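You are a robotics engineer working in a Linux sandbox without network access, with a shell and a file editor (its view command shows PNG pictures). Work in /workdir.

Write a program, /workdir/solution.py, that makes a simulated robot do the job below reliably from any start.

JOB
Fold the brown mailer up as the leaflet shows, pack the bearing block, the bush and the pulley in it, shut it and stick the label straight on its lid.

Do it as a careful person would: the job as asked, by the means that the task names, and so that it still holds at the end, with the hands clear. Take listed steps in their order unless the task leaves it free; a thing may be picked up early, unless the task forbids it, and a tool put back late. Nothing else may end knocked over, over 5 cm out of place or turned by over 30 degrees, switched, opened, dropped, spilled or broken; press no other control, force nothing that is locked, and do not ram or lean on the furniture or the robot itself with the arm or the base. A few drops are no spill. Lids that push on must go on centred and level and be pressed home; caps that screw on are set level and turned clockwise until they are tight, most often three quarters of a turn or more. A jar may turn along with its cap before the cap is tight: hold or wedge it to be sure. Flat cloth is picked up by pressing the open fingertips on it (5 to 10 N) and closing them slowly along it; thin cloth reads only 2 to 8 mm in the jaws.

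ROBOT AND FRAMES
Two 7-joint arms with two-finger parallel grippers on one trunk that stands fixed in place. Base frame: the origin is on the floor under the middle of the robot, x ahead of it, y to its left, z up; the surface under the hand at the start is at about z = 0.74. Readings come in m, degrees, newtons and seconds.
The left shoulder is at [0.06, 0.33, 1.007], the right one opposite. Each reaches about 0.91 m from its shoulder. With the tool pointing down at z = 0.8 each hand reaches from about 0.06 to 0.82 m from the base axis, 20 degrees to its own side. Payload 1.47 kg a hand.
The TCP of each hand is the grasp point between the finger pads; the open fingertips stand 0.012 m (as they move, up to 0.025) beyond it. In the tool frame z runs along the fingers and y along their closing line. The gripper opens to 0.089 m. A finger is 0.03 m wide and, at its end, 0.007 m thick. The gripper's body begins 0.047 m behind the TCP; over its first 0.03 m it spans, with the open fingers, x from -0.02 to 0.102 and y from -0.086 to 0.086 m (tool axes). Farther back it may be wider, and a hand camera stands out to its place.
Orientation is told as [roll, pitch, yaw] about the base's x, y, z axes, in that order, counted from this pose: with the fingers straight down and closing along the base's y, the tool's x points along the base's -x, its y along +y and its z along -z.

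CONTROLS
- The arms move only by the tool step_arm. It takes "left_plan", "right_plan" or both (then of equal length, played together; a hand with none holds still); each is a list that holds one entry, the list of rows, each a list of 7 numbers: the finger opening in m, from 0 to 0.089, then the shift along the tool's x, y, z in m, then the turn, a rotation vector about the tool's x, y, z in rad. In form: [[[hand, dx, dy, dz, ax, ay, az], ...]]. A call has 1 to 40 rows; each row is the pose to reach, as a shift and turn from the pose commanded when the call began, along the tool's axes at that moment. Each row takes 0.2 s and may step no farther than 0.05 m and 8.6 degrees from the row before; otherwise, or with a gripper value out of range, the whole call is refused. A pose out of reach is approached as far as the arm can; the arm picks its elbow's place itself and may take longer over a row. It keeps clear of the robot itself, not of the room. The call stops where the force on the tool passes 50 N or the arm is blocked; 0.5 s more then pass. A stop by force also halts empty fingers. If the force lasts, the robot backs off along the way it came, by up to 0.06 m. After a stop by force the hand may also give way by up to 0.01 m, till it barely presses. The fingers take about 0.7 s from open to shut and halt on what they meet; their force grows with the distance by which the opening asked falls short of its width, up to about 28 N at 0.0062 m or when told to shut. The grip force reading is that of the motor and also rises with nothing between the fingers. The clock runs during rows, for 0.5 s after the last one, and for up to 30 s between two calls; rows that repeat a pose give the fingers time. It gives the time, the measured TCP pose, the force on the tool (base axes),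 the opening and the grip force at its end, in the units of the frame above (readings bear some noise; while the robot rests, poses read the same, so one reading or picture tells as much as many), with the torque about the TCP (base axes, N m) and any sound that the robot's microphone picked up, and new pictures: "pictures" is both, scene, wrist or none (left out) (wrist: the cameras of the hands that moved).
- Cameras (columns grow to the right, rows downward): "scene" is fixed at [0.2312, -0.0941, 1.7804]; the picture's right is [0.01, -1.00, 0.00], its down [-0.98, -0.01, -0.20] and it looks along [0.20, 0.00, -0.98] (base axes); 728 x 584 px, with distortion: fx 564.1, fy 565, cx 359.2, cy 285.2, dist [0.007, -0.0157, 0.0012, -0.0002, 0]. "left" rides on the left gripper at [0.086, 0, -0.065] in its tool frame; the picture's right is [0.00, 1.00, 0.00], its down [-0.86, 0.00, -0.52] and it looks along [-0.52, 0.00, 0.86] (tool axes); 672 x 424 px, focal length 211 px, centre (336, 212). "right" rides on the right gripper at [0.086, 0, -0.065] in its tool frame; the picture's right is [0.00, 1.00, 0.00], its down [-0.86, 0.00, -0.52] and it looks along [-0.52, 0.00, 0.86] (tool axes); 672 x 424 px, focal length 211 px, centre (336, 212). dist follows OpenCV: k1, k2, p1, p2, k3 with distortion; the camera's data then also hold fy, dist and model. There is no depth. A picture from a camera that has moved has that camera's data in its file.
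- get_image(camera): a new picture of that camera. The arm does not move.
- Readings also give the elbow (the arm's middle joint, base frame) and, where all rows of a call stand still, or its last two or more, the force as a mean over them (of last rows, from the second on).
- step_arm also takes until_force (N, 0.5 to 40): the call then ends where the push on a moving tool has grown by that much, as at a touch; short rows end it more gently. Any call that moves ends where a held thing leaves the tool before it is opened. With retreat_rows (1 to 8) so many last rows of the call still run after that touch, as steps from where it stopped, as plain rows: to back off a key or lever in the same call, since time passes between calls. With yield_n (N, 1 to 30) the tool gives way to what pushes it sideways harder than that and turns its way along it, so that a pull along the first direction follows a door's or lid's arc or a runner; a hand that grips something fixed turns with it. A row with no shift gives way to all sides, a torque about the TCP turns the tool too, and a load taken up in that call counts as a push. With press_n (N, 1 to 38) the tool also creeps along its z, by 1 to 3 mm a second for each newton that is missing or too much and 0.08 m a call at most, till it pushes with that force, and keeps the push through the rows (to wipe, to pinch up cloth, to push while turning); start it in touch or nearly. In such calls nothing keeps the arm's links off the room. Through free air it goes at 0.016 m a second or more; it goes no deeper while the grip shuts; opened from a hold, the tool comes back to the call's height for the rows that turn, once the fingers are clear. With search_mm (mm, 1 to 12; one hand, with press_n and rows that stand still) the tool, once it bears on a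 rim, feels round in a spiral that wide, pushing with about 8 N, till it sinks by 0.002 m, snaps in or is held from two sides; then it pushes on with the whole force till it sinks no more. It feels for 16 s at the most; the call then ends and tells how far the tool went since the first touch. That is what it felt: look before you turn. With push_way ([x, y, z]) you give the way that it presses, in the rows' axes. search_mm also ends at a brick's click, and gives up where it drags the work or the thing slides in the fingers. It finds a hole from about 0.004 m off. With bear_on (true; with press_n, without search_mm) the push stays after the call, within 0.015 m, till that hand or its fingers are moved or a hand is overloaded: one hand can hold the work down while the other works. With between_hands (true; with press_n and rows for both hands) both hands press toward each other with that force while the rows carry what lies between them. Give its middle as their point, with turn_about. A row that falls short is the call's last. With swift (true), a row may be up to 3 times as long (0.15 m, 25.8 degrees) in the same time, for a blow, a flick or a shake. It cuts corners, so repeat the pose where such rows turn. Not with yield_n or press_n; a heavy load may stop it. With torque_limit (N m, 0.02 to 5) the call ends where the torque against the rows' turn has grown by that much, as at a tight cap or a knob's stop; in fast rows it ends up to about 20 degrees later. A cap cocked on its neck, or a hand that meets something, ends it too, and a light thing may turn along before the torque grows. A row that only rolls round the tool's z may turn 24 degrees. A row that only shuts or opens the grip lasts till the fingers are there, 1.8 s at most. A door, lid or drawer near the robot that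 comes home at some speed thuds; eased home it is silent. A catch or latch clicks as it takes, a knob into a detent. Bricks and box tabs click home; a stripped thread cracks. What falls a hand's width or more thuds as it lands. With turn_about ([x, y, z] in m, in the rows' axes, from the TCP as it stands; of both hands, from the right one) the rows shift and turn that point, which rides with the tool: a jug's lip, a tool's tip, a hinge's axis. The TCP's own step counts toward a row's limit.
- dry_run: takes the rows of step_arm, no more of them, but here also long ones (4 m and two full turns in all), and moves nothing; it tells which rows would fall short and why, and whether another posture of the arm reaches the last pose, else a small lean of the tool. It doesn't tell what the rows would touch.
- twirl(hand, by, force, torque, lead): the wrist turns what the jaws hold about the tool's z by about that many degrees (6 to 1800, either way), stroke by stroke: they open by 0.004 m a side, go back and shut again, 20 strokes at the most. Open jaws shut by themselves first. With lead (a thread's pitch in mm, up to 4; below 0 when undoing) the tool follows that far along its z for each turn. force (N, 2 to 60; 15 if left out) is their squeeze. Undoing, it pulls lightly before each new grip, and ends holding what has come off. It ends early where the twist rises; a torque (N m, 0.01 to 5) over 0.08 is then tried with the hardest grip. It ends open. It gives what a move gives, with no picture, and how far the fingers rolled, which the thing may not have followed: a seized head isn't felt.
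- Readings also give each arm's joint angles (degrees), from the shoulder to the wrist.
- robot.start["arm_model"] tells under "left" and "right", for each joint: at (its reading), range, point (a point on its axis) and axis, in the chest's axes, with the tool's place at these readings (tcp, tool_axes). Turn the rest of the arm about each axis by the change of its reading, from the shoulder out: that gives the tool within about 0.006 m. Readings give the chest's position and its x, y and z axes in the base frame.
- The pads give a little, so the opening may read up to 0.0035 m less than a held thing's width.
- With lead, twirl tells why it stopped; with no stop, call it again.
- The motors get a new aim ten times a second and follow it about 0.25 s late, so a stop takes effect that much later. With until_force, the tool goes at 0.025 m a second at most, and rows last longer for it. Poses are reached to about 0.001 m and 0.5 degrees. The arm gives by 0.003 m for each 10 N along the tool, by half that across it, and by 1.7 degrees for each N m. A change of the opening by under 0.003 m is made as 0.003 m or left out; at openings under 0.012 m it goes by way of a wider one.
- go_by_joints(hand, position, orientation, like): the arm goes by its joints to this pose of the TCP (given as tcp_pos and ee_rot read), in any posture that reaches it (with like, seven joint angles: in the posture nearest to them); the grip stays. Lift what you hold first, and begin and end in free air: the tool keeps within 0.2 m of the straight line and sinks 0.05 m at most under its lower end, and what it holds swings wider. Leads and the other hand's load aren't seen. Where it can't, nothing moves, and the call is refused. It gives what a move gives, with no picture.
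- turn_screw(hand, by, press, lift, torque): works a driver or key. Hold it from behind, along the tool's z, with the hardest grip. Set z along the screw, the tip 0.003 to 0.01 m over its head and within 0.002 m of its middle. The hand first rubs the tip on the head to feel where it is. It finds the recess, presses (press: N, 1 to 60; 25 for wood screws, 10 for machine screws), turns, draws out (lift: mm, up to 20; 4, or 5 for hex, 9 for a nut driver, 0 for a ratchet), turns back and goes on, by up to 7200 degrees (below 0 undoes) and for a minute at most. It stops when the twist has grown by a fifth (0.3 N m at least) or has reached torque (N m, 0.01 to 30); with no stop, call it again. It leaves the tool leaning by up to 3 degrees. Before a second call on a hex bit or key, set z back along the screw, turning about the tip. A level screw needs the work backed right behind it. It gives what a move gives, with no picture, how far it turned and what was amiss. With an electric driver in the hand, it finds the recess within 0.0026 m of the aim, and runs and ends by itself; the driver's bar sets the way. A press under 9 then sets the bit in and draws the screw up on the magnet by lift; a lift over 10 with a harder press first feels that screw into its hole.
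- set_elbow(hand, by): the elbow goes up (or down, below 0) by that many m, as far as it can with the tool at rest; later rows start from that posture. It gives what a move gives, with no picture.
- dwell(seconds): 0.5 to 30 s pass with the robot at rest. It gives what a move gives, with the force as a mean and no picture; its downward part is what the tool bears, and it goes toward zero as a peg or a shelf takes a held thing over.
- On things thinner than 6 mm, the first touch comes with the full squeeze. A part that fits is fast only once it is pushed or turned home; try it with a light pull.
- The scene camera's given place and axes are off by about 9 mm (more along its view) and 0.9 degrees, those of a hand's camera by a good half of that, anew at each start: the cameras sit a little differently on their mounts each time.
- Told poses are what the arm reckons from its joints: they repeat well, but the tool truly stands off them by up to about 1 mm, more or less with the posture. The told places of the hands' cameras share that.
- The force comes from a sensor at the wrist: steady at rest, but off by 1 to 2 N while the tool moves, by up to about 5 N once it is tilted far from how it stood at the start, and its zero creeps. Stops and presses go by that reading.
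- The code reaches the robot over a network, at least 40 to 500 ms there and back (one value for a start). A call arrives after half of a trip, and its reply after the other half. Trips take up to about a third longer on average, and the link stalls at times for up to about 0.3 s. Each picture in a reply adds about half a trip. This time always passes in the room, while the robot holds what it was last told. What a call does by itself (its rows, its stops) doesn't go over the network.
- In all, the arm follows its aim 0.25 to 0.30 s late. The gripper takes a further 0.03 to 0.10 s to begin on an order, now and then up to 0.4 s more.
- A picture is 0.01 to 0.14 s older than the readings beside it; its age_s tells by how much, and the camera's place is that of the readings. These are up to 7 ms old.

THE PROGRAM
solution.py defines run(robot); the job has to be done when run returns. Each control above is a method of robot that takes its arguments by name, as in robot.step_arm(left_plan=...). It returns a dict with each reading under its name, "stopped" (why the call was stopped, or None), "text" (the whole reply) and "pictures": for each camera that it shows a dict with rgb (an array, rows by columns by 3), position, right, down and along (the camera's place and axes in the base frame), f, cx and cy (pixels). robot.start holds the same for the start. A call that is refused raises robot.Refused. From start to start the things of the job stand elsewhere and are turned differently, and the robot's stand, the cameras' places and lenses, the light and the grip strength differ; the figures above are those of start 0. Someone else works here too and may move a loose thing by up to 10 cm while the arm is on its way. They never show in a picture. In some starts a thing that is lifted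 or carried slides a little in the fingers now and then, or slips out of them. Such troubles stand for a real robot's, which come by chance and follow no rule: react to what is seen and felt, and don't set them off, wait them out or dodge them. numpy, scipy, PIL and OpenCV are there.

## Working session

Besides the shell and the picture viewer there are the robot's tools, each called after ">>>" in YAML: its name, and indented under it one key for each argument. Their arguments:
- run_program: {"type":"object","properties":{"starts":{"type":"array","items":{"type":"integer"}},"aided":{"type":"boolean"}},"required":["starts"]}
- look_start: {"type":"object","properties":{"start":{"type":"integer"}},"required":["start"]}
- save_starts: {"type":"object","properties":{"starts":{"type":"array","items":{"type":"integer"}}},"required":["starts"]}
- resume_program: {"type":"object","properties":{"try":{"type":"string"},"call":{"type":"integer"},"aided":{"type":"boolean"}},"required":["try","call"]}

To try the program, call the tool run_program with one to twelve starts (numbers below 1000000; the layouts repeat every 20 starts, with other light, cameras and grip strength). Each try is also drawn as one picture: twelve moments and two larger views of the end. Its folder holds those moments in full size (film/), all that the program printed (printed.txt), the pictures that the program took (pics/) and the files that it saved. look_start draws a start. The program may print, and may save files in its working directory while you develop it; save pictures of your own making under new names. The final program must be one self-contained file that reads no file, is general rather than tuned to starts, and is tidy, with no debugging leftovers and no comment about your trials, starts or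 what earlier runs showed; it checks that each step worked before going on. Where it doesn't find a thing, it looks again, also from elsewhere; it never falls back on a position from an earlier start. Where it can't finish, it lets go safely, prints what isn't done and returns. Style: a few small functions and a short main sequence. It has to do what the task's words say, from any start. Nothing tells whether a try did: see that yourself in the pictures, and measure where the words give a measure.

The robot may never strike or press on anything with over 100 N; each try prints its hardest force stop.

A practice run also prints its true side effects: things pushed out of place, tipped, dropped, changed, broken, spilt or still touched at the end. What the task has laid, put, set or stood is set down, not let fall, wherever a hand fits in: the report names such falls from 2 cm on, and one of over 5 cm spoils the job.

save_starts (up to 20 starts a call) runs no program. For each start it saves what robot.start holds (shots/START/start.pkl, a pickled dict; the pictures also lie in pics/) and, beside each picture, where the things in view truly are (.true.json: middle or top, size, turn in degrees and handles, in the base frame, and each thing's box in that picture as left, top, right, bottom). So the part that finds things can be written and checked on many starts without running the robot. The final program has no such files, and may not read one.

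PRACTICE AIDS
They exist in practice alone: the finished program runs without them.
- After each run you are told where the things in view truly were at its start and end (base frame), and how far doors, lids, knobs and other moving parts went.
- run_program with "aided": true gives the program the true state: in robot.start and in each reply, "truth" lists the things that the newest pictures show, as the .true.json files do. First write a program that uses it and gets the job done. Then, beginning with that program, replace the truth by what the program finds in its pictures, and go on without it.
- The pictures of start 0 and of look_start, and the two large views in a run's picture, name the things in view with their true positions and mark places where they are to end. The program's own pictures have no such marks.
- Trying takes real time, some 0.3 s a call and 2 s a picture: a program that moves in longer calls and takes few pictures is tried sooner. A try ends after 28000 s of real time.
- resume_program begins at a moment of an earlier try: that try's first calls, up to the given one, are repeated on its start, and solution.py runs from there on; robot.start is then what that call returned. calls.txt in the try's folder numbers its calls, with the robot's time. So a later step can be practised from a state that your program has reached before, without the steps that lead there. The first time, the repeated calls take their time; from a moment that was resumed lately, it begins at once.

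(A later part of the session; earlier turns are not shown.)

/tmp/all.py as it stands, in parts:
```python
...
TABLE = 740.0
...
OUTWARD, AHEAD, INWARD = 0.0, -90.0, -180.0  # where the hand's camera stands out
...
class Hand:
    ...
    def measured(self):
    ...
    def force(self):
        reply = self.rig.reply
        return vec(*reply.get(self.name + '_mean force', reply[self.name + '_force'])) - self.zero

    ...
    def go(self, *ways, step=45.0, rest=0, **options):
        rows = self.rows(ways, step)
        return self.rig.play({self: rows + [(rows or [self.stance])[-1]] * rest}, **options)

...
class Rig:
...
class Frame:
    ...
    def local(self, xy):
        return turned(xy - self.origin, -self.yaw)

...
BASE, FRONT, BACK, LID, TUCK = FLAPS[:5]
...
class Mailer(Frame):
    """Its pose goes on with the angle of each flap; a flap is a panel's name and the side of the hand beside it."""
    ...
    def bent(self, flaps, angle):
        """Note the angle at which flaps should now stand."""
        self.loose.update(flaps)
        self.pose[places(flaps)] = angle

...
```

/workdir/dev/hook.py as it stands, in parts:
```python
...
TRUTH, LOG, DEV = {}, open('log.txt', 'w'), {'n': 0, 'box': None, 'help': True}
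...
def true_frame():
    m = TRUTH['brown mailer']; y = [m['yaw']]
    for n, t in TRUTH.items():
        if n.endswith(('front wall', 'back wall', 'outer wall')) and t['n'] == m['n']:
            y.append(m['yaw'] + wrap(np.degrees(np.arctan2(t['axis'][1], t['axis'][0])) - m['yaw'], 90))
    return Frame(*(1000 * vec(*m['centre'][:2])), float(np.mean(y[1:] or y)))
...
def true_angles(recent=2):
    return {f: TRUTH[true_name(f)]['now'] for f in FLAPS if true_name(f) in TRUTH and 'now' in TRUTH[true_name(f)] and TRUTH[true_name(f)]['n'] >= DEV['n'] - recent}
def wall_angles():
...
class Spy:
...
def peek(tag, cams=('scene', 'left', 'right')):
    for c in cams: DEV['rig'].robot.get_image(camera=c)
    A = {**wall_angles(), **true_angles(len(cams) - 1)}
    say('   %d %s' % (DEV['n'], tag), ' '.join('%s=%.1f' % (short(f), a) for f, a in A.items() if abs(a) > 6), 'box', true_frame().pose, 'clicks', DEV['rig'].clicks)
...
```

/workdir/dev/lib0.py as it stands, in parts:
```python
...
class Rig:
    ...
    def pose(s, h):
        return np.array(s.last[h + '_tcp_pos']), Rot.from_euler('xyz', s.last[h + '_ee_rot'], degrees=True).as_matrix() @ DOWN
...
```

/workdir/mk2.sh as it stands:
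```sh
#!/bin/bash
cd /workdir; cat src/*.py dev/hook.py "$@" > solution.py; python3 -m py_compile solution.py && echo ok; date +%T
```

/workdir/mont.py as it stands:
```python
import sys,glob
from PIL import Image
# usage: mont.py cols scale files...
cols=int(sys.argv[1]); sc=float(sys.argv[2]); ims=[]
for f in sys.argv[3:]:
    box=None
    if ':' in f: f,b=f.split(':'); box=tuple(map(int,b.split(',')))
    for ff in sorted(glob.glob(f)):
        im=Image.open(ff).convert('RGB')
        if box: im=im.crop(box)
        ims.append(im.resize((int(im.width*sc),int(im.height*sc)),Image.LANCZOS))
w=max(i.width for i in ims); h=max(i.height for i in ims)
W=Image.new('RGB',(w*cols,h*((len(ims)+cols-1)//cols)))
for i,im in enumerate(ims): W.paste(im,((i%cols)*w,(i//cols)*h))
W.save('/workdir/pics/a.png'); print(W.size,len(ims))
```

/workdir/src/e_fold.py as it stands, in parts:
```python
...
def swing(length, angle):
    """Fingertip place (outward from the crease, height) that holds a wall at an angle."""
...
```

View /workdir/pics/a.png

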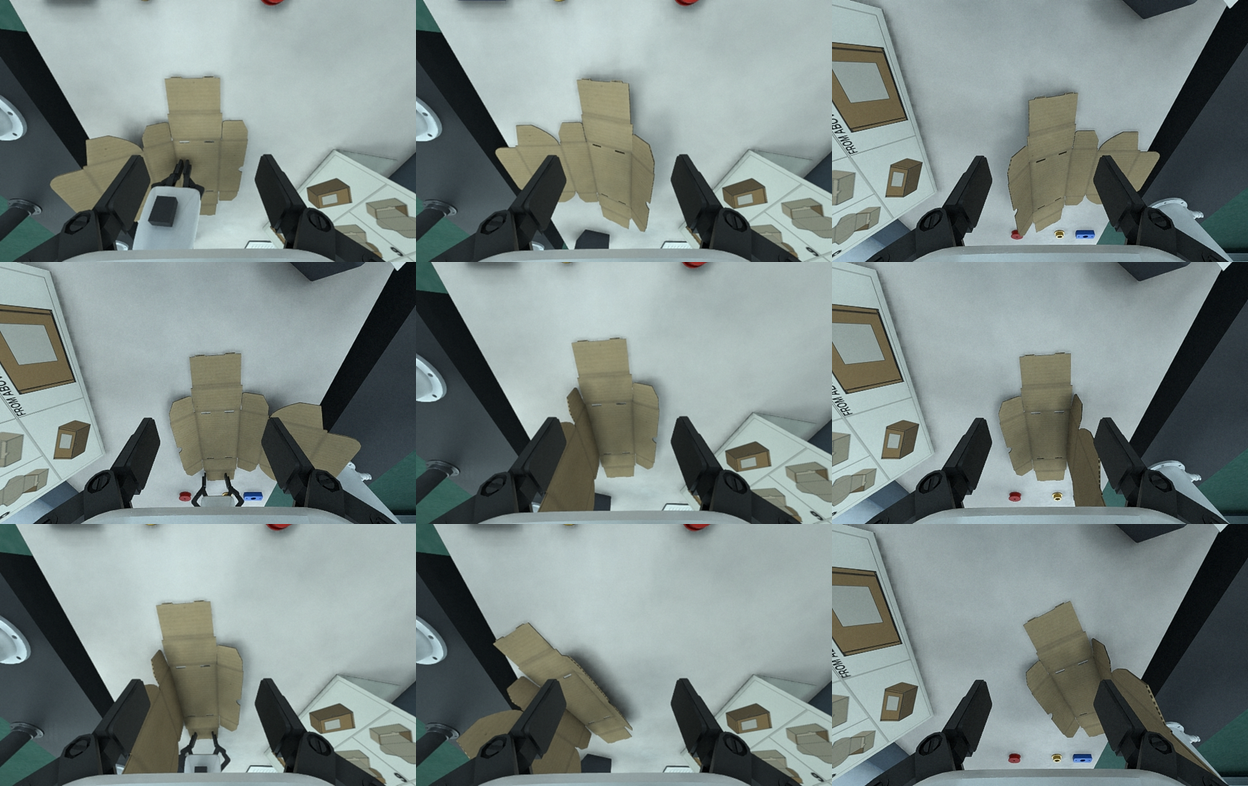

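```bash
cd /workdir && cat > dev/x209.py <<'E'
def run(robot):
    rig = Rig(Spy(robot)); box = Mailer(470, 160, 90); DEV['box'] = box
    peek('begin', ('left',)); box.pose[:3] = true_frame().pose
    A = {**wall_angles(), **true_angles()}
    box.bent([BACK], A.get(BACK, 83)); box.bent([FRONT], A[FRONT])
    print('holder', rig.right.force(), box.local(rig.right.stance[:2]), rig.right.stance[2] - TABLE)
    hand, way, start = rig.left, -1, max(A[FRONT] - 10, 14)
    def stance(angle, out=0.0, up=0.0):
        reach, z = swing(63, angle)
        return box.stance(hand, -60, way * (54 + reach + out), z + up, OUTWARD, (12, 0))
    hand.go(box.stance(hand, 210, way * (54 + swing(63, start)[0]), 150, OUTWARD), stance(start, 15, 70), stance(start, 15, 12), (stance(start, 8), 10), step=30)
    for a in np.arange(start, 100, 9):
        hand.go(stance(a), step=30)
        print('%.0f' % a, box.local(hand.measured()[:2]), '%.1f' % (hand.measured()[2] - TABLE), 'F', hand.force(), rig.right.force(), end=' ')
        peek('', ('right',))
E
./mk2.sh dev/x209.py
```

```text
ok
22:52:06
```

>>> resume_program:
  try: "143_start69"
  call: 114
  aided: true

```text
start 69: the program ran to its end; ended at 278 s after 20 calls; force stops 0; side effects: ship box left inner is still touched; ship box front is still touched; picture: runs/144_start69/film.png
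truly, at the start (base frame, m): brown mailer middle [0.481, -0.018, 0.741], turned 7.0 degrees; bearing block middle [0.335, 0.265, 0.748], turned -49.0 degrees; brown mailer inside top [0.48, -0.014, 0.743], turned 7.0 degrees; bush middle [0.349, 0.419, 0.748], turned -90.0 degrees; pulley middle [0.576, 0.288, 0.748], turned -41.0 degrees; label middle [0.31, -0.226, 0.815], turned -118.0 degrees; brown mailer front wall middle [0.491, -0.102, 0.741], turned to 0.0 degrees (shut 90.0, open 0.0); brown mailer left front ear middle [0.373, -0.115, 0.741], turned to -0.0 degrees (shut 90.0, open 0.0); brown mailer left outer wall middle [0.352, -0.033, 0.741], turned to -0.0 degrees (shut 90.0, open 0.0); label feeder middle [0.354, -0.25, 0.777], turned -118.0 degrees; brown mailer left wall top middle [0.317, -0.037, 0.741], turned to 0.0 degrees (shut 90.0, open 0.0); brown mailer tuck flap middle [0.451, 0.23, 0.741], turned to -0.0 degrees (shut 90.0, open 0.0); brown mailer right front ear middle [0.609, -0.087, 0.741], turned to -0.0 degrees (shut 90.0, open 0.0); brown mailer back wall middle [0.47, 0.067, 0.741], turned to -0.0 degrees (shut 90.0, open 0.0); brown mailer left back ear middle [0.353, 0.052, 0.741], turned to 0.0 degrees (shut 90.0, open 0.0); brown mailer right outer wall middle [0.61, -0.002, 0.741], turned to -0.0 degrees (shut 90.0, open 0.0)
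truly, at the end (base frame, m): brown mailer middle [0.417, 0.153, 0.763], turned 104.0 degrees; brown mailer inside top [0.413, 0.152, 0.765], turned 104.0 degrees; bush middle [0.409, 0.51, 0.748], turned -60.0 degrees; pulley middle [0.584, 0.509, 0.748], turned -43.0 degrees; label middle [0.31, -0.226, 0.815], turned -118.0 degrees; brown mailer left inner wall middle [0.465, -0.039, 0.741], turned to 2.9 degrees (shut 90.0, open 0.0); brown mailer left wall top middle [0.457, -0.006, 0.742], turned to 3.3 degrees (shut 90.0, open 0.0); brown mailer left outer wall middle [0.448, 0.028, 0.745], turned to 2.4 degrees (shut 90.0, open 0.0); brown mailer front wall middle [0.484, 0.165, 0.791], turned to 63.7 degrees (shut 90.0, open 0.0); brown mailer left front ear middle [0.512, 0.052, 0.772], turned to -0.1 degrees (shut 90.0, open 0.0); brown mailer left back ear middle [0.387, 0.02, 0.775], turned to -9.5 degrees (shut 90.0, open 0.0); brown mailer left lid wing middle [0.383, 0.014, 0.86], turned to 1.4 degrees (shut 90.0, open 0.0); brown mailer back wall middle [0.362, 0.134, 0.794], turned to 83.0 degrees (shut 90.0, open 0.0); brown mailer lid middle [0.356, 0.12, 0.877], turned to 0.9 degrees (shut 90.0, open 0.0); brown mailer right front ear middle [0.455, 0.279, 0.808], turned to 0.0 degrees (shut 90.0, open 0.0); brown mailer right outer wall middle [0.386, 0.278, 0.783], turned to 0.1 degrees (shut 90.0, open 0.0)
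truly, parts that move: brown mailer front wall turns from 90 (shut) to 0 (open) degrees: 0 at the start, 0 to 68.9 on the way, 63.7 at the end; brown mailer left front ear turns from 90 (shut) to 0 (open) degrees: -0 at the start, -0.1 to -0 on the way, -0.1 at the end; brown mailer left outer wall turns from 90 (shut) to 0 (open) degrees: -0 at the start, -1.5 to 2.4 on the way, 2.4 at the end; brown mailer left wall top turns from 90 (shut) to 0 (open) degrees: 0 at the start, -0.3 to 3.3 on the way, 3.3 at the end; brown mailer tuck flap turns from 90 (shut) to 0 (open) degrees: -0 at the start, -0 to -0 on the way, -0 at the end; brown mailer right front ear turns from 90 (shut) to 0 (open) degrees: -0 at the start, -0 to -0 on the way, 0 at the end; brown mailer back wall turns from 90 (shut) to 0 (open) degrees: -0 at the start, -0 to 145.5 on the way, 83 at the end; brown mailer left back ear turns from 90 (shut) to 0 (open) degrees: 0 at the start, -21.7 to 0.2 on the way, -9.5 at the end
   1 begin fw=31.9 bw=85.1 beR=-9.6 box [458. 160.  94.] clicks 0
holder [ 2.2  0.7 26.1] [-186.6   -2. ] 1.1856066769943254
22 [ -59.5 -126.8] 5.8 F [ 0.5  0.2 -0.1] [ 2.9  1.1 25. ]    4  fw=32.1 bw=85.8 beR=-9.6 box [458. 160.  94.] clicks 0
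31 [ -60.2 -122.5] 6.3 F [ 0.4  0.  -0.2] [ 3.  1. 25.]    6  fw=32.1 bw=85.8 beR=-9.6 box [458. 160.  94.] clicks 0
40 [ -59.6 -117.7] 14.1 F [ 1.8  0.7 -0.3] [ 2.9  0.9 25. ]    8  fw=38.9 bw=85.8 beR=-9.6 box [458. 160.  94.] clicks 0
49 [ -59.4 -110.3] 22.1 F [ 2.   0.3 -0.8] [ 3.4  1.  24.7]    10  fw=48.8 bw=85.8 beR=-9.6 box [458. 160.  94.] clicks 0
58 [ -59.4 -103. ] 31.9 F [ 2.5  0.8 -0.8] [ 3.3  1.2 23.7]    12  fw=56.2 bw=85.8 beR=-9.6 box [457. 160.  94.] clicks 0
67 [-59.  -93.9] 40.1 F [ 2.6  1.1 -0.7] [-0.7  1.3  9.9]    14  fw=55.5 bw=84.4 beR=-9.6 box [444.  158.   97.5] clicks 0
76 [-59.  -84.6] 47.6 F [ 2.1  1.3 -0.7] [-1.4  1.4  8.8]    16  fw=57.0 bw=83.5 beR=-9.5 box [433.  156.   99.8] clicks 0
85 [-58.9 -75.4] 50.9 F [ 2.6  1.6 -0.8] [-2.2  1.3  8.4]    18  fw=60.2 bw=83.3 beR=-9.5 box [424.  155.  102.2] clicks 0
94 [-58.8 -67.1] 53.4 F [ 2.7  2.6 -0.1] [-2.5  0.9  8.1]    20  fw=63.7 bw=83.0 beR=-9.5 box [417. 153. 104.] clicks 0
```

```bash
cd /workdir && cut -c1-260 runs/144_start69/log.txt | grep -v "^ " | head -14; python3 mont.py 3 0.62 runs/144_start69/pics/*_right.png; ls runs/144_start69/pics | grep png
```

```text
2 t=264 run<<module> l tip [ -59.7 -134.8] 5.3 err [ 0.3 -0.8  0.2] F [ 0.3 -0.5] -0.3 op 0.0 q3 10 q7 105 
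3 t=265 run<<module> l tip [ -59.5 -126.8] 5.8 err [ 0.5 -0.8  0.7] F [ 0.2 -0.5] -0.1 op 0.0 q3 10 q7 105 
5 t=266 run<<module> l tip [ -60.2 -122.5] 6.3 err [-0.2 -0.7  0.8] F [-0.  -0.4] -0.2 op 0.0 q3 10 q7 105 
7 t=268 run<<module> l tip [ -59.6 -117.7] 14.1 err [ 0.4 -1.4  0.6] F [ 0.6 -1.8] -0.3 op 0.0 q3 10 q7 105 
9 t=269 run<<module> l tip [ -59.4 -110.3] 22.1 err [ 0.6 -0.7 -0.2] F [ 0.2 -2. ] -0.8 op 0.0 q3 10 q7 105 
11 t=271 run<<module> l tip [ -59.4 -103. ] 31.9 err [ 0.6 -1.2 -0.1] F [ 0.6 -2.5] -0.8 op 0.0 q3 11 q7 106 
13 t=272 run<<module> l tip [-59.  -93.9] 40.1 err [ 1.  -0.8 -0.4] F [ 0.9 -2.7] -0.7 op 0.0 q3 11 q7 106 
15 t=274 run<<module> l tip [-59.  -84.6] 47.6 err [ 1.  -0.8  0.1] F [ 1.2 -2.2] -0.7 op 0.0 q3 11 q7 106 
17 t=276 run<<module> l tip [-58.9 -75.4] 50.9 err [ 1.1 -1.4  0. ] F [ 1.4 -2.7] -0.8 op 0.0 q3 11 q7 106 
19 t=277 run<<module> l tip [-58.8 -67.1] 53.4 err [ 1.2 -2.5  0.4] F [ 2.4 -2.9] -0.1 op 0.0 q3 12 q7 106 
(1248, 786) 9
143_left.png
144_left.png
148_right.png
150_right.png
152_right.png
154_right.png
156_right.png
158_right.png
160_right.png
162_right.png
164_right.png
```

```bash
cd /workdir && sed -i "s/'F', hand.force(), rig.right.force(), end=' ')/'F', hand.force(), rig.right.force(), 'op %.1f gf %.1f z %.1f' % (rig.right.opening(), rig.reply['right_gripper_force'], 1000 * rig.reply['right_tcp_pos'][2] - TABLE), rig.reply['right_torque'], end=' ')/; s/np.arange(start, 100, 9)/(31, 49, 58, 61, 64, 67)/" dev/x209.py && ./mk2.sh dev/x209.py; grep -hE "bear<hold [rl] tip \[1[89]" runs/135_start*/log.txt runs/12[23]_start*/log.txt | cut -c1-120 | awk '{print $(NF-6), $(NF-4)}' | tr '\n' ';' | cut -c1-900
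```

```text
ok
22:57:50
25.6 69.5;27.5 70.5;26.8 69.2;28.8 69.9;25.7 69.6;19.7 68.5;22.8 72.3;24.8 73.9;26.1 69.1;26.1 68.8;27.1 69.1;24.9 69.6;28.0 70.4;31.1 69.2;28.9 68.8;23.6 70.3;28.4 71.7;25.2 69.6;27.2 70.3;24.9 70.3;25.2 69.9;27.6 70.8;27.1 68.7;25.8 69.3;25.7 69.0;25.9 69.0;26.2 69.6;24.5 70.3;24.9 70.0;26.1 69.6;24.3 70.8;27.0 72.5;25.6 70.1;25.9 69.7;25.5 70.8;27.0 68.8;25.1 69.2;28.8 70.5;26.5 69.7;26.4 71.6;28.7 73.1;26.1 71.3;25.7 69.5;27.2 70.9;26.8 69.1;18.0 75.6;21.3 80.4;26.4 82.5;27.9 71.6;
```

>>> resume_program:
  try: "143_start69"
  call: 114
  aided: true

```text
start 69: the program ran to its end; ended at 273 s after 14 calls; force stops 0; side effects: ship box left inner is still touched; ship box front is still touched; picture: runs/145_start69/film.png
truly, at the start (base frame, m): brown mailer middle [0.481, -0.018, 0.741], turned 7.0 degrees; bearing block middle [0.335, 0.265, 0.748], turned -49.0 degrees; brown mailer inside top [0.48, -0.014, 0.743], turned 7.0 degrees; bush middle [0.349, 0.419, 0.748], turned -90.0 degrees; pulley middle [0.576, 0.288, 0.748], turned -41.0 degrees; label middle [0.31, -0.226, 0.815], turned -118.0 degrees; brown mailer front wall middle [0.491, -0.102, 0.741], turned to 0.0 degrees (shut 90.0, open 0.0); brown mailer left front ear middle [0.373, -0.115, 0.741], turned to -0.0 degrees (shut 90.0, open 0.0); brown mailer left outer wall middle [0.352, -0.033, 0.741], turned to -0.0 degrees (shut 90.0, open 0.0); label feeder middle [0.354, -0.25, 0.777], turned -118.0 degrees; brown mailer left wall top middle [0.317, -0.037, 0.741], turned to 0.0 degrees (shut 90.0, open 0.0); brown mailer tuck flap middle [0.451, 0.23, 0.741], turned to -0.0 degrees (shut 90.0, open 0.0); brown mailer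 right front ear middle [0.609, -0.087, 0.741], turned to -0.0 degrees (shut 90.0, open 0.0); brown mailer back wall middle [0.47, 0.067, 0.741], turned to -0.0 degrees (shut 90.0, open 0.0); brown mailer left back ear middle [0.353, 0.052, 0.741], turned to 0.0 degrees (shut 90.0, open 0.0); brown mailer right outer wall middle [0.61, -0.002, 0.741], turned to -0.0 degrees (shut 90.0, open 0.0)
truly, at the end (base frame, m): brown mailer middle [0.437, 0.157, 0.742], turned 99.0 degrees; brown mailer inside top [0.433, 0.156, 0.743], turned 99.0 degrees; bush middle [0.409, 0.51, 0.748], turned -60.0 degrees; pulley middle [0.584, 0.509, 0.748], turned -43.0 degrees; label middle [0.31, -0.226, 0.815], turned -118.0 degrees; brown mailer left inner wall middle [0.468, -0.04, 0.741], turned to 0.3 degrees (shut 90.0, open 0.0); brown mailer left wall top middle [0.463, -0.006, 0.741], turned to 0.3 degrees (shut 90.0, open 0.0); brown mailer left outer wall middle [0.457, 0.028, 0.742], turned to -0.8 degrees (shut 90.0, open 0.0); brown mailer left front ear middle [0.528, 0.051, 0.765], turned to 0.0 degrees (shut 90.0, open 0.0); brown mailer front wall middle [0.51, 0.168, 0.766], turned to 49.6 degrees (shut 90.0, open 0.0); brown mailer left back ear middle [0.395, 0.03, 0.772], turned to -9.6 degrees (shut 90.0, open 0.0); brown mailer left lid wing middle [0.392, 0.038, 0.858], turned to 1.5 degrees (shut 90.0, open 0.0); brown mailer back wall middle [0.381, 0.148, 0.773], turned to 84.7 degrees (shut 90.0, open 0.0); brown mailer right front ear middle [0.491, 0.285, 0.764], turned to 0.0 degrees (shut 90.0, open 0.0); brown mailer lid middle [0.374, 0.147, 0.857], turned to 1.2 degrees (shut 90.0, open 0.0); brown mailer right outer wall middle [0.417, 0.285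, 0.742], turned to 0.2 degrees (shut 90.0, open 0.0)
truly, parts that move: brown mailer front wall turns from 90 (shut) to 0 (open) degrees: 0 at the start, 0 to 56.7 on the way, 49.6 at the end; brown mailer left front ear turns from 90 (shut) to 0 (open) degrees: -0 at the start, -0 to -0 on the way, 0 at the end; brown mailer left outer wall turns from 90 (shut) to 0 (open) degrees: -0 at the start, -1.6 to -0 on the way, -0.8 at the end; brown mailer left wall top turns from 90 (shut) to 0 (open) degrees: 0 at the start, -0.5 to 1.5 on the way, 0.3 at the end; brown mailer tuck flap turns from 90 (shut) to 0 (open) degrees: -0 at the start, -0 to -0 on the way, -0 at the end; brown mailer right front ear turns from 90 (shut) to 0 (open) degrees: -0 at the start, -0 to -0 on the way, 0 at the end; brown mailer back wall turns from 90 (shut) to 0 (open) degrees: -0 at the start, -0 to 85.8 on the way, 84.7 at the end; brown mailer left back ear turns from 90 (shut) to 0 (open) degrees: 0 at the start, -9.6 to 0 on the way, -9.6 at the end
   1 begin fw=31.9 bw=86.1 beR=-9.6 beL=-9.6 box [458. 160.  94.] clicks 0
holder [ 2.2  0.7 26.1] [-186.6   -2. ] 0.98560667699428
31 [ -59.1 -122.7] 6.5 F [ 0.5  0.2 -0.3] [ 2.7  0.8 25.6] op 70.5 gf 12.9 z 19.0 [-0.24, -0.35, 0.05]    4  fw=32.1 bw=85.8 beR=-9.6 box [458. 160.  94.] clicks 0
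49 [ -59.6 -111.1] 23.0 F [ 2.7  0.5 -0.2] [ 3.   0.9 24.8] op 70.5 gf 13.1 z 19.0 [-0.24, -0.38, 0.07]    6  fw=47.8 bw=85.7 beR=-9.6 box [458. 160.  94.] clicks 0
58 [ -59.4 -102.6] 31.7 F [ 2.5  0.9 -1.2] [ 3.6  0.9 24. ] op 70.5 gf 12.3 z 18.4 [-0.2, -0.38, 0.11]    8  fw=56.7 bw=85.7 beR=-9.6 box [457. 160.  94.] clicks 0
61 [-59.9 -99.5] 34.9 F [ 1.9  0.6 -0.9] [ 0.   1.5 14.9] op 70.5 gf 7.4 z 11.6 [-0.11, -0.08, -0.02]    10  fw=55.2 bw=85.7 beR=-9.6 box [451.  159.   95.1] clicks 0
64 [-59.7 -97.3] 37.8 F [ 1.9  1.  -0.8] [-1.   0.8  9. ] op 69.9 gf 3.7 z 6.9 [-0.07, -0.08, 0.02]    12  fw=50.5 bw=85.0 beR=-9.6 box [442.  158.   97.5] clicks 0
67 [-59.8 -93.7] 39.6 F [ 2.1  0.7 -0.7] [-0.9  0.4  8.5] op 69.9 gf 3.4 z 6.4 [-0.04, -0.05, 0.03]    14  fw=49.6 bw=84.7 beR=-9.6 box [437.  157.   99.2] clicks 0
```

```bash
cd /workdir && ls runs/145_start69/pics | grep png | tr '\n' ' '; f=($(ls runs/145_start69/pics/*_right.png)); python3 mont.py 2 0.9 ${f[2]} ${f[5]}
```

```text
144_left.png 145_left.png 148_right.png 150_right.png 152_right.png 154_right.png 156_right.png 159_right.png (1208, 381) 2
```

View /workdir/pics/a.png

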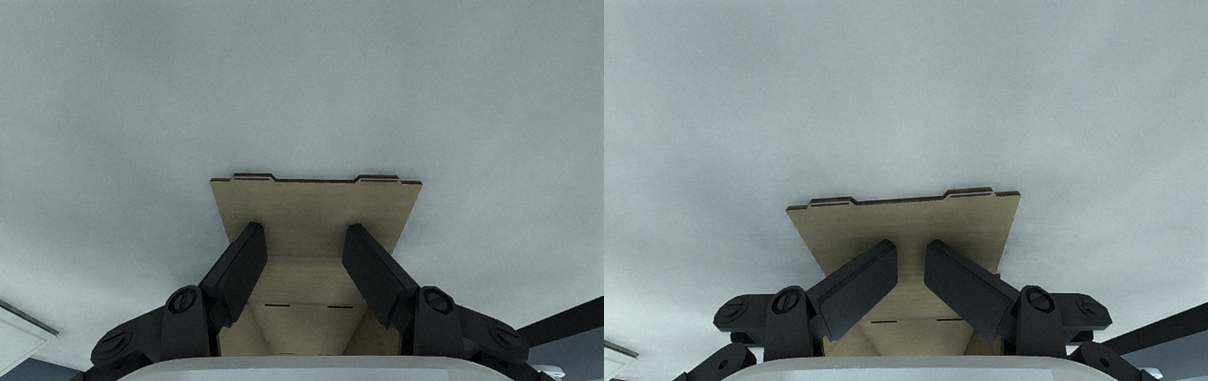

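```bash
cd /workdir; wc -l src/*.py; cat src/a_head.py src/b_motion.py
```

```text
   45 src/a_head.py
  237 src/b_motion.py
  293 src/c_see.py
  194 src/d_place.py
  259 src/e_fold.py
  124 src/f_pack.py
   93 src/g_lid.py
  116 src/h_label.py
   28 src/i_main.py
 1389 total
"""Fold a cardboard mailer, pack three parts in it, shut it and label it.

Lengths are in mm and angles in degrees. The mailer's frame has its origin on the table under the
middle of the base panel, x along the box and y toward the lid. A stance is seven numbers: the
place of the fingertips, the turn of the hand, its lean along x and y, and the finger opening.
"""
import re
from contextlib import suppress
from itertools import takewhile

import cv2
import numpy as np
from scipy.optimize import least_squares
from scipy.spatial.transform import Rotation

TABLE = 740.0
REACH = 695.0  # of a wrist from its shoulder
OUTWARD, AHEAD, INWARD = 0.0, -90.0, -180.0  # where the hand's camera stands out
DOWN = np.diag([-1.0, 1.0, -1.0])


class Trouble(Exception):
    """A step did not work."""


def vec(*values):
    return np.array(values, float)


def heading(angle):
    return vec(np.cos(np.radians(angle)), np.sin(np.radians(angle)))


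def rotation(axis, angle):
    return cv2.Rodrigues(np.radians(angle) * np.asarray(axis, float))[0]


def turned(xy, angle):
    return np.asarray(xy, float) @ rotation((0, 0, 1), angle)[:2, :2].T


def wrap(angle, period=360.0):
    return (angle + period / 2) % period - period / 2


# ---------------------------------------------------------------- moving the arms

def tip_length(opening):
    """How far the fingertips stand beyond the TCP."""
    return np.sqrt(55.0 ** 2 - (opening / 2 - 8.9) ** 2) - 29.77


def tool_pose(stance):
    """TCP and tool axes of a stance in the base frame."""
    axes = rotation((-stance[5], stance[4], 0), 1) @ rotation((0, 0, 1), stance[3]) @ DOWN
    return stance[:3] - axes[:, 2] * tip_length(stance[6]), axes


def natural_joints(side, stance):
    """Joint angles of an unswung posture that comes near a stance."""
    tcp, axes = tool_pose(stance)
    wrist = tcp - 250 * axes[:, 2] - vec(60, -330 * side, 0)
    bearing = np.degrees(np.arctan2(wrist[1], wrist[0]))
    return [side * bearing, 0, 0, 115, 0, 65, np.clip(side * (bearing - stance[3]) - 180, -170, 170)]


def row_count(change, step):
    """How many rows a change of stance takes."""
    lean = np.hypot(*change[4:6])
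    shift = np.linalg.norm(change[:3]) + 0.45 * lean + 0.3 * abs(change[6])
    only_rolls = np.abs(np.delete(change, 3)).max() < 1e-6
    return int(max(shift / step, np.hypot(change[3], lean) / (23 if only_rolls else 8.2)) - 1e-6) + 1


class Hand:
    def __init__(self, rig, name):
        self.rig, self.name = rig, name
        self.side = 1 if name == 'right' else -1
        self.shoulder = vec(60, -330 * self.side)
        turn = -self.side * (rig.reply[name + '_joint angles'][6] + 180)
        self.stance = vec(0, 0, 0, turn, 0, 0, np.clip(self.opening(), 0, 89))
        self.zero, self.mount, self.white = np.zeros(3), np.zeros(6), None
        self.resync()

    def measured(self):
        reply = self.rig.reply
        axes = Rotation.from_euler('xyz', reply[self.name + '_ee_rot'], degrees=True).as_matrix() @ DOWN
        back = -axes[:, 2]
        lean = back[:2] / np.sinc(np.arccos(min(back[2], 1)) / np.pi) * 180 / np.pi
        flat = rotation((lean[1], -lean[0], 0), 1) @ axes @ DOWN
        turn = self.stance[3] + wrap(np.degrees(np.arctan2(flat[1, 0], flat[0, 0])) - self.stance[3])
        tip = 1000 * vec(*reply[self.name + '_tcp_pos']) - back * tip_length(self.stance[6])
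        return np.r_[tip, turn, lean, self.stance[6]]

    def resync(self):
        self.stance = self.measured()

    def force(self):
        reply = self.rig.reply
        return vec(*reply.get(self.name + '_mean force', reply[self.name + '_force'])) - self.zero

    def opening(self):
        return 1000 * self.rig.reply[self.name + '_opening']

    def holds(self):
        return self.opening() > self.stance[6] + 3

    def solids(self):
        """The corners of generous shapes round each finger and round the gripper's body."""
        tcp, axes = tool_pose(self.stance)
        pad, tip = self.opening() / 2, tip_length(self.opening())
        finger = vec(*[(x, y, z) for x in (-22, 22) for y, z in ((pad - 6, tip + 6), (pad + 14, tip + 6), (pad / 2 - 6, -55), (pad + 60, -55))])
        body = np.mgrid[-45:46:90, -55:56:110, -400:-39:360].reshape(3, -1).T
        return tcp + vec(finger, finger * (1, -1, 1), body) @ axes.T

    def shifted(self, x=0, y=0, z=0, opening=None):
        stance = self.stance + vec(x, y, z, 0, 0, 0, 0)
        stance[6] = stance[6] if opening is None else opening
        return stance

    def rows(self, ways, step=45.0):
        """Rows along stances; a way is a stance, or a stance with the longest step toward it."""
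        rows, last = [], self.stance
        for way in ways:
            goal, longest = way if isinstance(way, tuple) else (way, step)
            rows += list(np.linspace(last, goal, row_count(goal - last, longest) + 1)[1:])
            last = goal
        return rows

    def go(self, *ways, step=45.0, rest=0, **options):
        rows = self.rows(ways, step)
        return self.rig.play({self: rows + [(rows or [self.stance])[-1]] * rest}, **options)

    def jump(self, stance):
        """Go by the joints, which also brings the arm back to an unswung posture."""
        tcp, axes = tool_pose(np.r_[stance[:6], self.stance[6]])
        self.rig.order(
            self.rig.robot.go_by_joints, hand=self.name, position=(tcp / 1000).tolist(),
            orientation=Rotation.from_matrix(axes @ DOWN).as_euler('xyz', degrees=True).tolist(),
            like=[float(q) for q in natural_joints(self.side, stance)])
        self.stance = np.r_[stance[:6], self.stance[6]]

    def give(self, force):
        """How far the arm yields to a force on the fingertips."""
        reach = self.stance[:2] - self.shoulder
        axes = rotation((0, 0, 1), np.degrees(np.arctan2(reach[1], reach[0])))
        far = np.linalg.norm(reach) / 500
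        return axes @ vec((0.68, 0, 0.36 * far), (0, 0.7 * far ** 2, 0), (0.36 * far, 0, 0.68 * far)) @ axes.T @ force

    def tare(self):
        self.zero = self.zero + self.force()

    def bear(self, force, within):
        """Lean on what the fingertips touch until it pushes back with this force."""
        touch = self.stance[:3]
        for _ in range(4):
            missing = force - self.force()
            if np.linalg.norm(missing) < within:
                return
            self.go(self.shifted(*-self.give(missing)), step=4, rest=2)
            if np.linalg.norm(self.measured()[:3] - touch) > 9:
                raise Trouble('the fingertips found no hold')

    def pushing(self, stance, down):
        """The stance to ask for so that the fingertips press down there with this force."""
        return stance - np.r_[self.give(vec(0, 0, down)), 0, 0, 0, 0]

    def back_off(self):
        """Take the load off, let go and draw the fingers back along their length."""
        touch = np.r_[self.measured()[:3], self.stance[3:]]
        touch[6] = max(touch[6], 18 * (self.opening() > 1.5))
        back = -tool_pose(touch)[1][:, 2]
        way = np.clip((TABLE + 100 - touch[2]) / max(back[2], 0.1), 0, 110)
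        self.go((touch, 10), touch + np.r_[way * back, 0, 0, 0, 0], step=30)

    def astray(self):
        """Whether the elbow has wandered far from its natural place, or the tool from its stance."""
        return abs(self.rig.reply[self.name + '_joint angles'][2]) > 50 or np.abs(self.measured() - self.stance).max() > 1.5


class Rig:
    def __init__(self, robot):
        self.robot, self.reply, self.clicks = robot, robot.start, 0
        self.hands = self.left, self.right = Hand(self, 'left'), Hand(self, 'right')

    def other(self, hand):
        return self.left if hand is self.right else self.right

    def order(self, control, **arguments):
        try:
            self.reply = control(**arguments)
        except self.robot.Refused as refusal:
            raise Trouble(f'a move was refused: {refusal}')

    def together(self, *ways, **options):
        """Move both hands in step; a way is their stances, or these with the longest step toward them."""
        plans = {hand: [hand.stance] for hand in self.hands}
        for way in ways + ways[-1:]:
            stances, step = way if isinstance(way, tuple) else (way, 45)
            count = max(row_count(stances[hand] - plans[hand][-1], step) for hand in self.hands)
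            for hand, rows in plans.items():
                rows += list(np.linspace(rows[-1], stances[hand], count + 1)[1:])
        return self.play({hand: rows[1:] for hand, rows in plans.items()}, **options)

    def play(self, plans, **options):
        """Play rows for one hand or both. Tells whether the call ended at a touch."""
        length = max(len(rows) for rows in plans.values())
        plans = {hand: rows + (rows or [hand.stance])[-1:] * (length - len(rows)) for hand, rows in plans.items()}
        done = 0
        while done < length:
            call = {}
            for hand, rows in plans.items():
                tcp, axes = tool_pose(hand.stance)
                call[hand.name + '_plan'] = [[
                    [row[6] / 1000, *(axes.T @ (pose[0] - tcp) / 1000), *Rotation.from_matrix(axes.T @ pose[1]).as_rotvec()]
                    for row, pose in ((row, tool_pose(row)) for row in rows[done:done + 40])]]
            call = {key: np.array(plan).tolist() for key, plan in call.items()}
            self.order(self.robot.step_arm, **call, **options)
            self.clicks += ' '.join(re.findall('heard:.*', self.reply['text'])).count('click')
            stopped = self.reply['stopped'] or ''
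            short = 'out of reach' in self.reply['text']
            found = re.search(r'row (\d+)', self.reply['text']) if stopped or short else None
            done = done + int(found.group(1)) if found else min(done + 40, length)
            for hand, rows in plans.items():
                hand.stance = rows[done - 1].copy()
            if 'held thing left' in stopped:  # a stop also takes the load off the idle hand
                plans = {hand: plans.get(hand, [hand.stance] * length) for hand in self.hands}
            for hand in self.hands if stopped else plans if short else ():
                hand.resync()
            if short:
                raise Trouble('a pose is out of reach')
            if 'held thing left' in stopped:
                done -= 1
            elif stopped and 'until_force' in options and 'limit' not in stopped:
                return True
            elif stopped:
                raise Trouble('the arm was stopped: ' + stopped)
        return False


class Frame:
    """A place and a turn on the table. For a hand, x counts toward that hand's own side."""

    def __init__(self, *pose):
        self.pose = vec(*pose)

    @property
    def origin(self):
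        return self.pose[:2]

    @property
    def yaw(self):
        return self.pose[2]

    def local(self, xy):
        return turned(xy - self.origin, -self.yaw)

    def point(self, x, y, z=0.0):
        return np.r_[self.origin + turned((x, y), self.yaw), TABLE + z]

    def direction(self, hand, x, y):
        return np.r_[turned((-hand.side * x, y), self.yaw), 0]

    def stance(self, hand, x, y, z, turn, lean=(0, 0), opening=0):
        """The stance whose lowest fingertip corner is at height z; far out, the hand leans to get there."""
        stance = np.r_[self.point(-hand.side * x, y, z), wrap(self.yaw - 90) - hand.side * (270 + turn),
                       self.direction(hand, *lean)[:2], opening]
        reach = stance[:2] + 4.3 * stance[4:6] - hand.shoulder
        stance[4:6] -= reach * max(0.0, 1 - REACH / np.linalg.norm(reach)) / 4.3
        stance[2] += np.abs(tool_pose(stance)[1][2, :2]) @ (15, 7 + opening / 2)
        return stance

    def centred(self, hand, x, y, z, *rest):
        """The stance with the point between the fingertips at height z."""
        stance = self.stance(hand, x, y, z, *rest)
        stance[2] = TABLE + z
        return stance

    def padded(self, hand, x, z, opening, lean, finger):
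        """The stance with the tip of the outer (1) or inner (-1) finger's pad at x and z."""
        x, z = vec(x, z) - finger * opening / 2 * heading(-lean)
        return self.centred(hand, x, 0, z, AHEAD, (lean, 0), opening)
```

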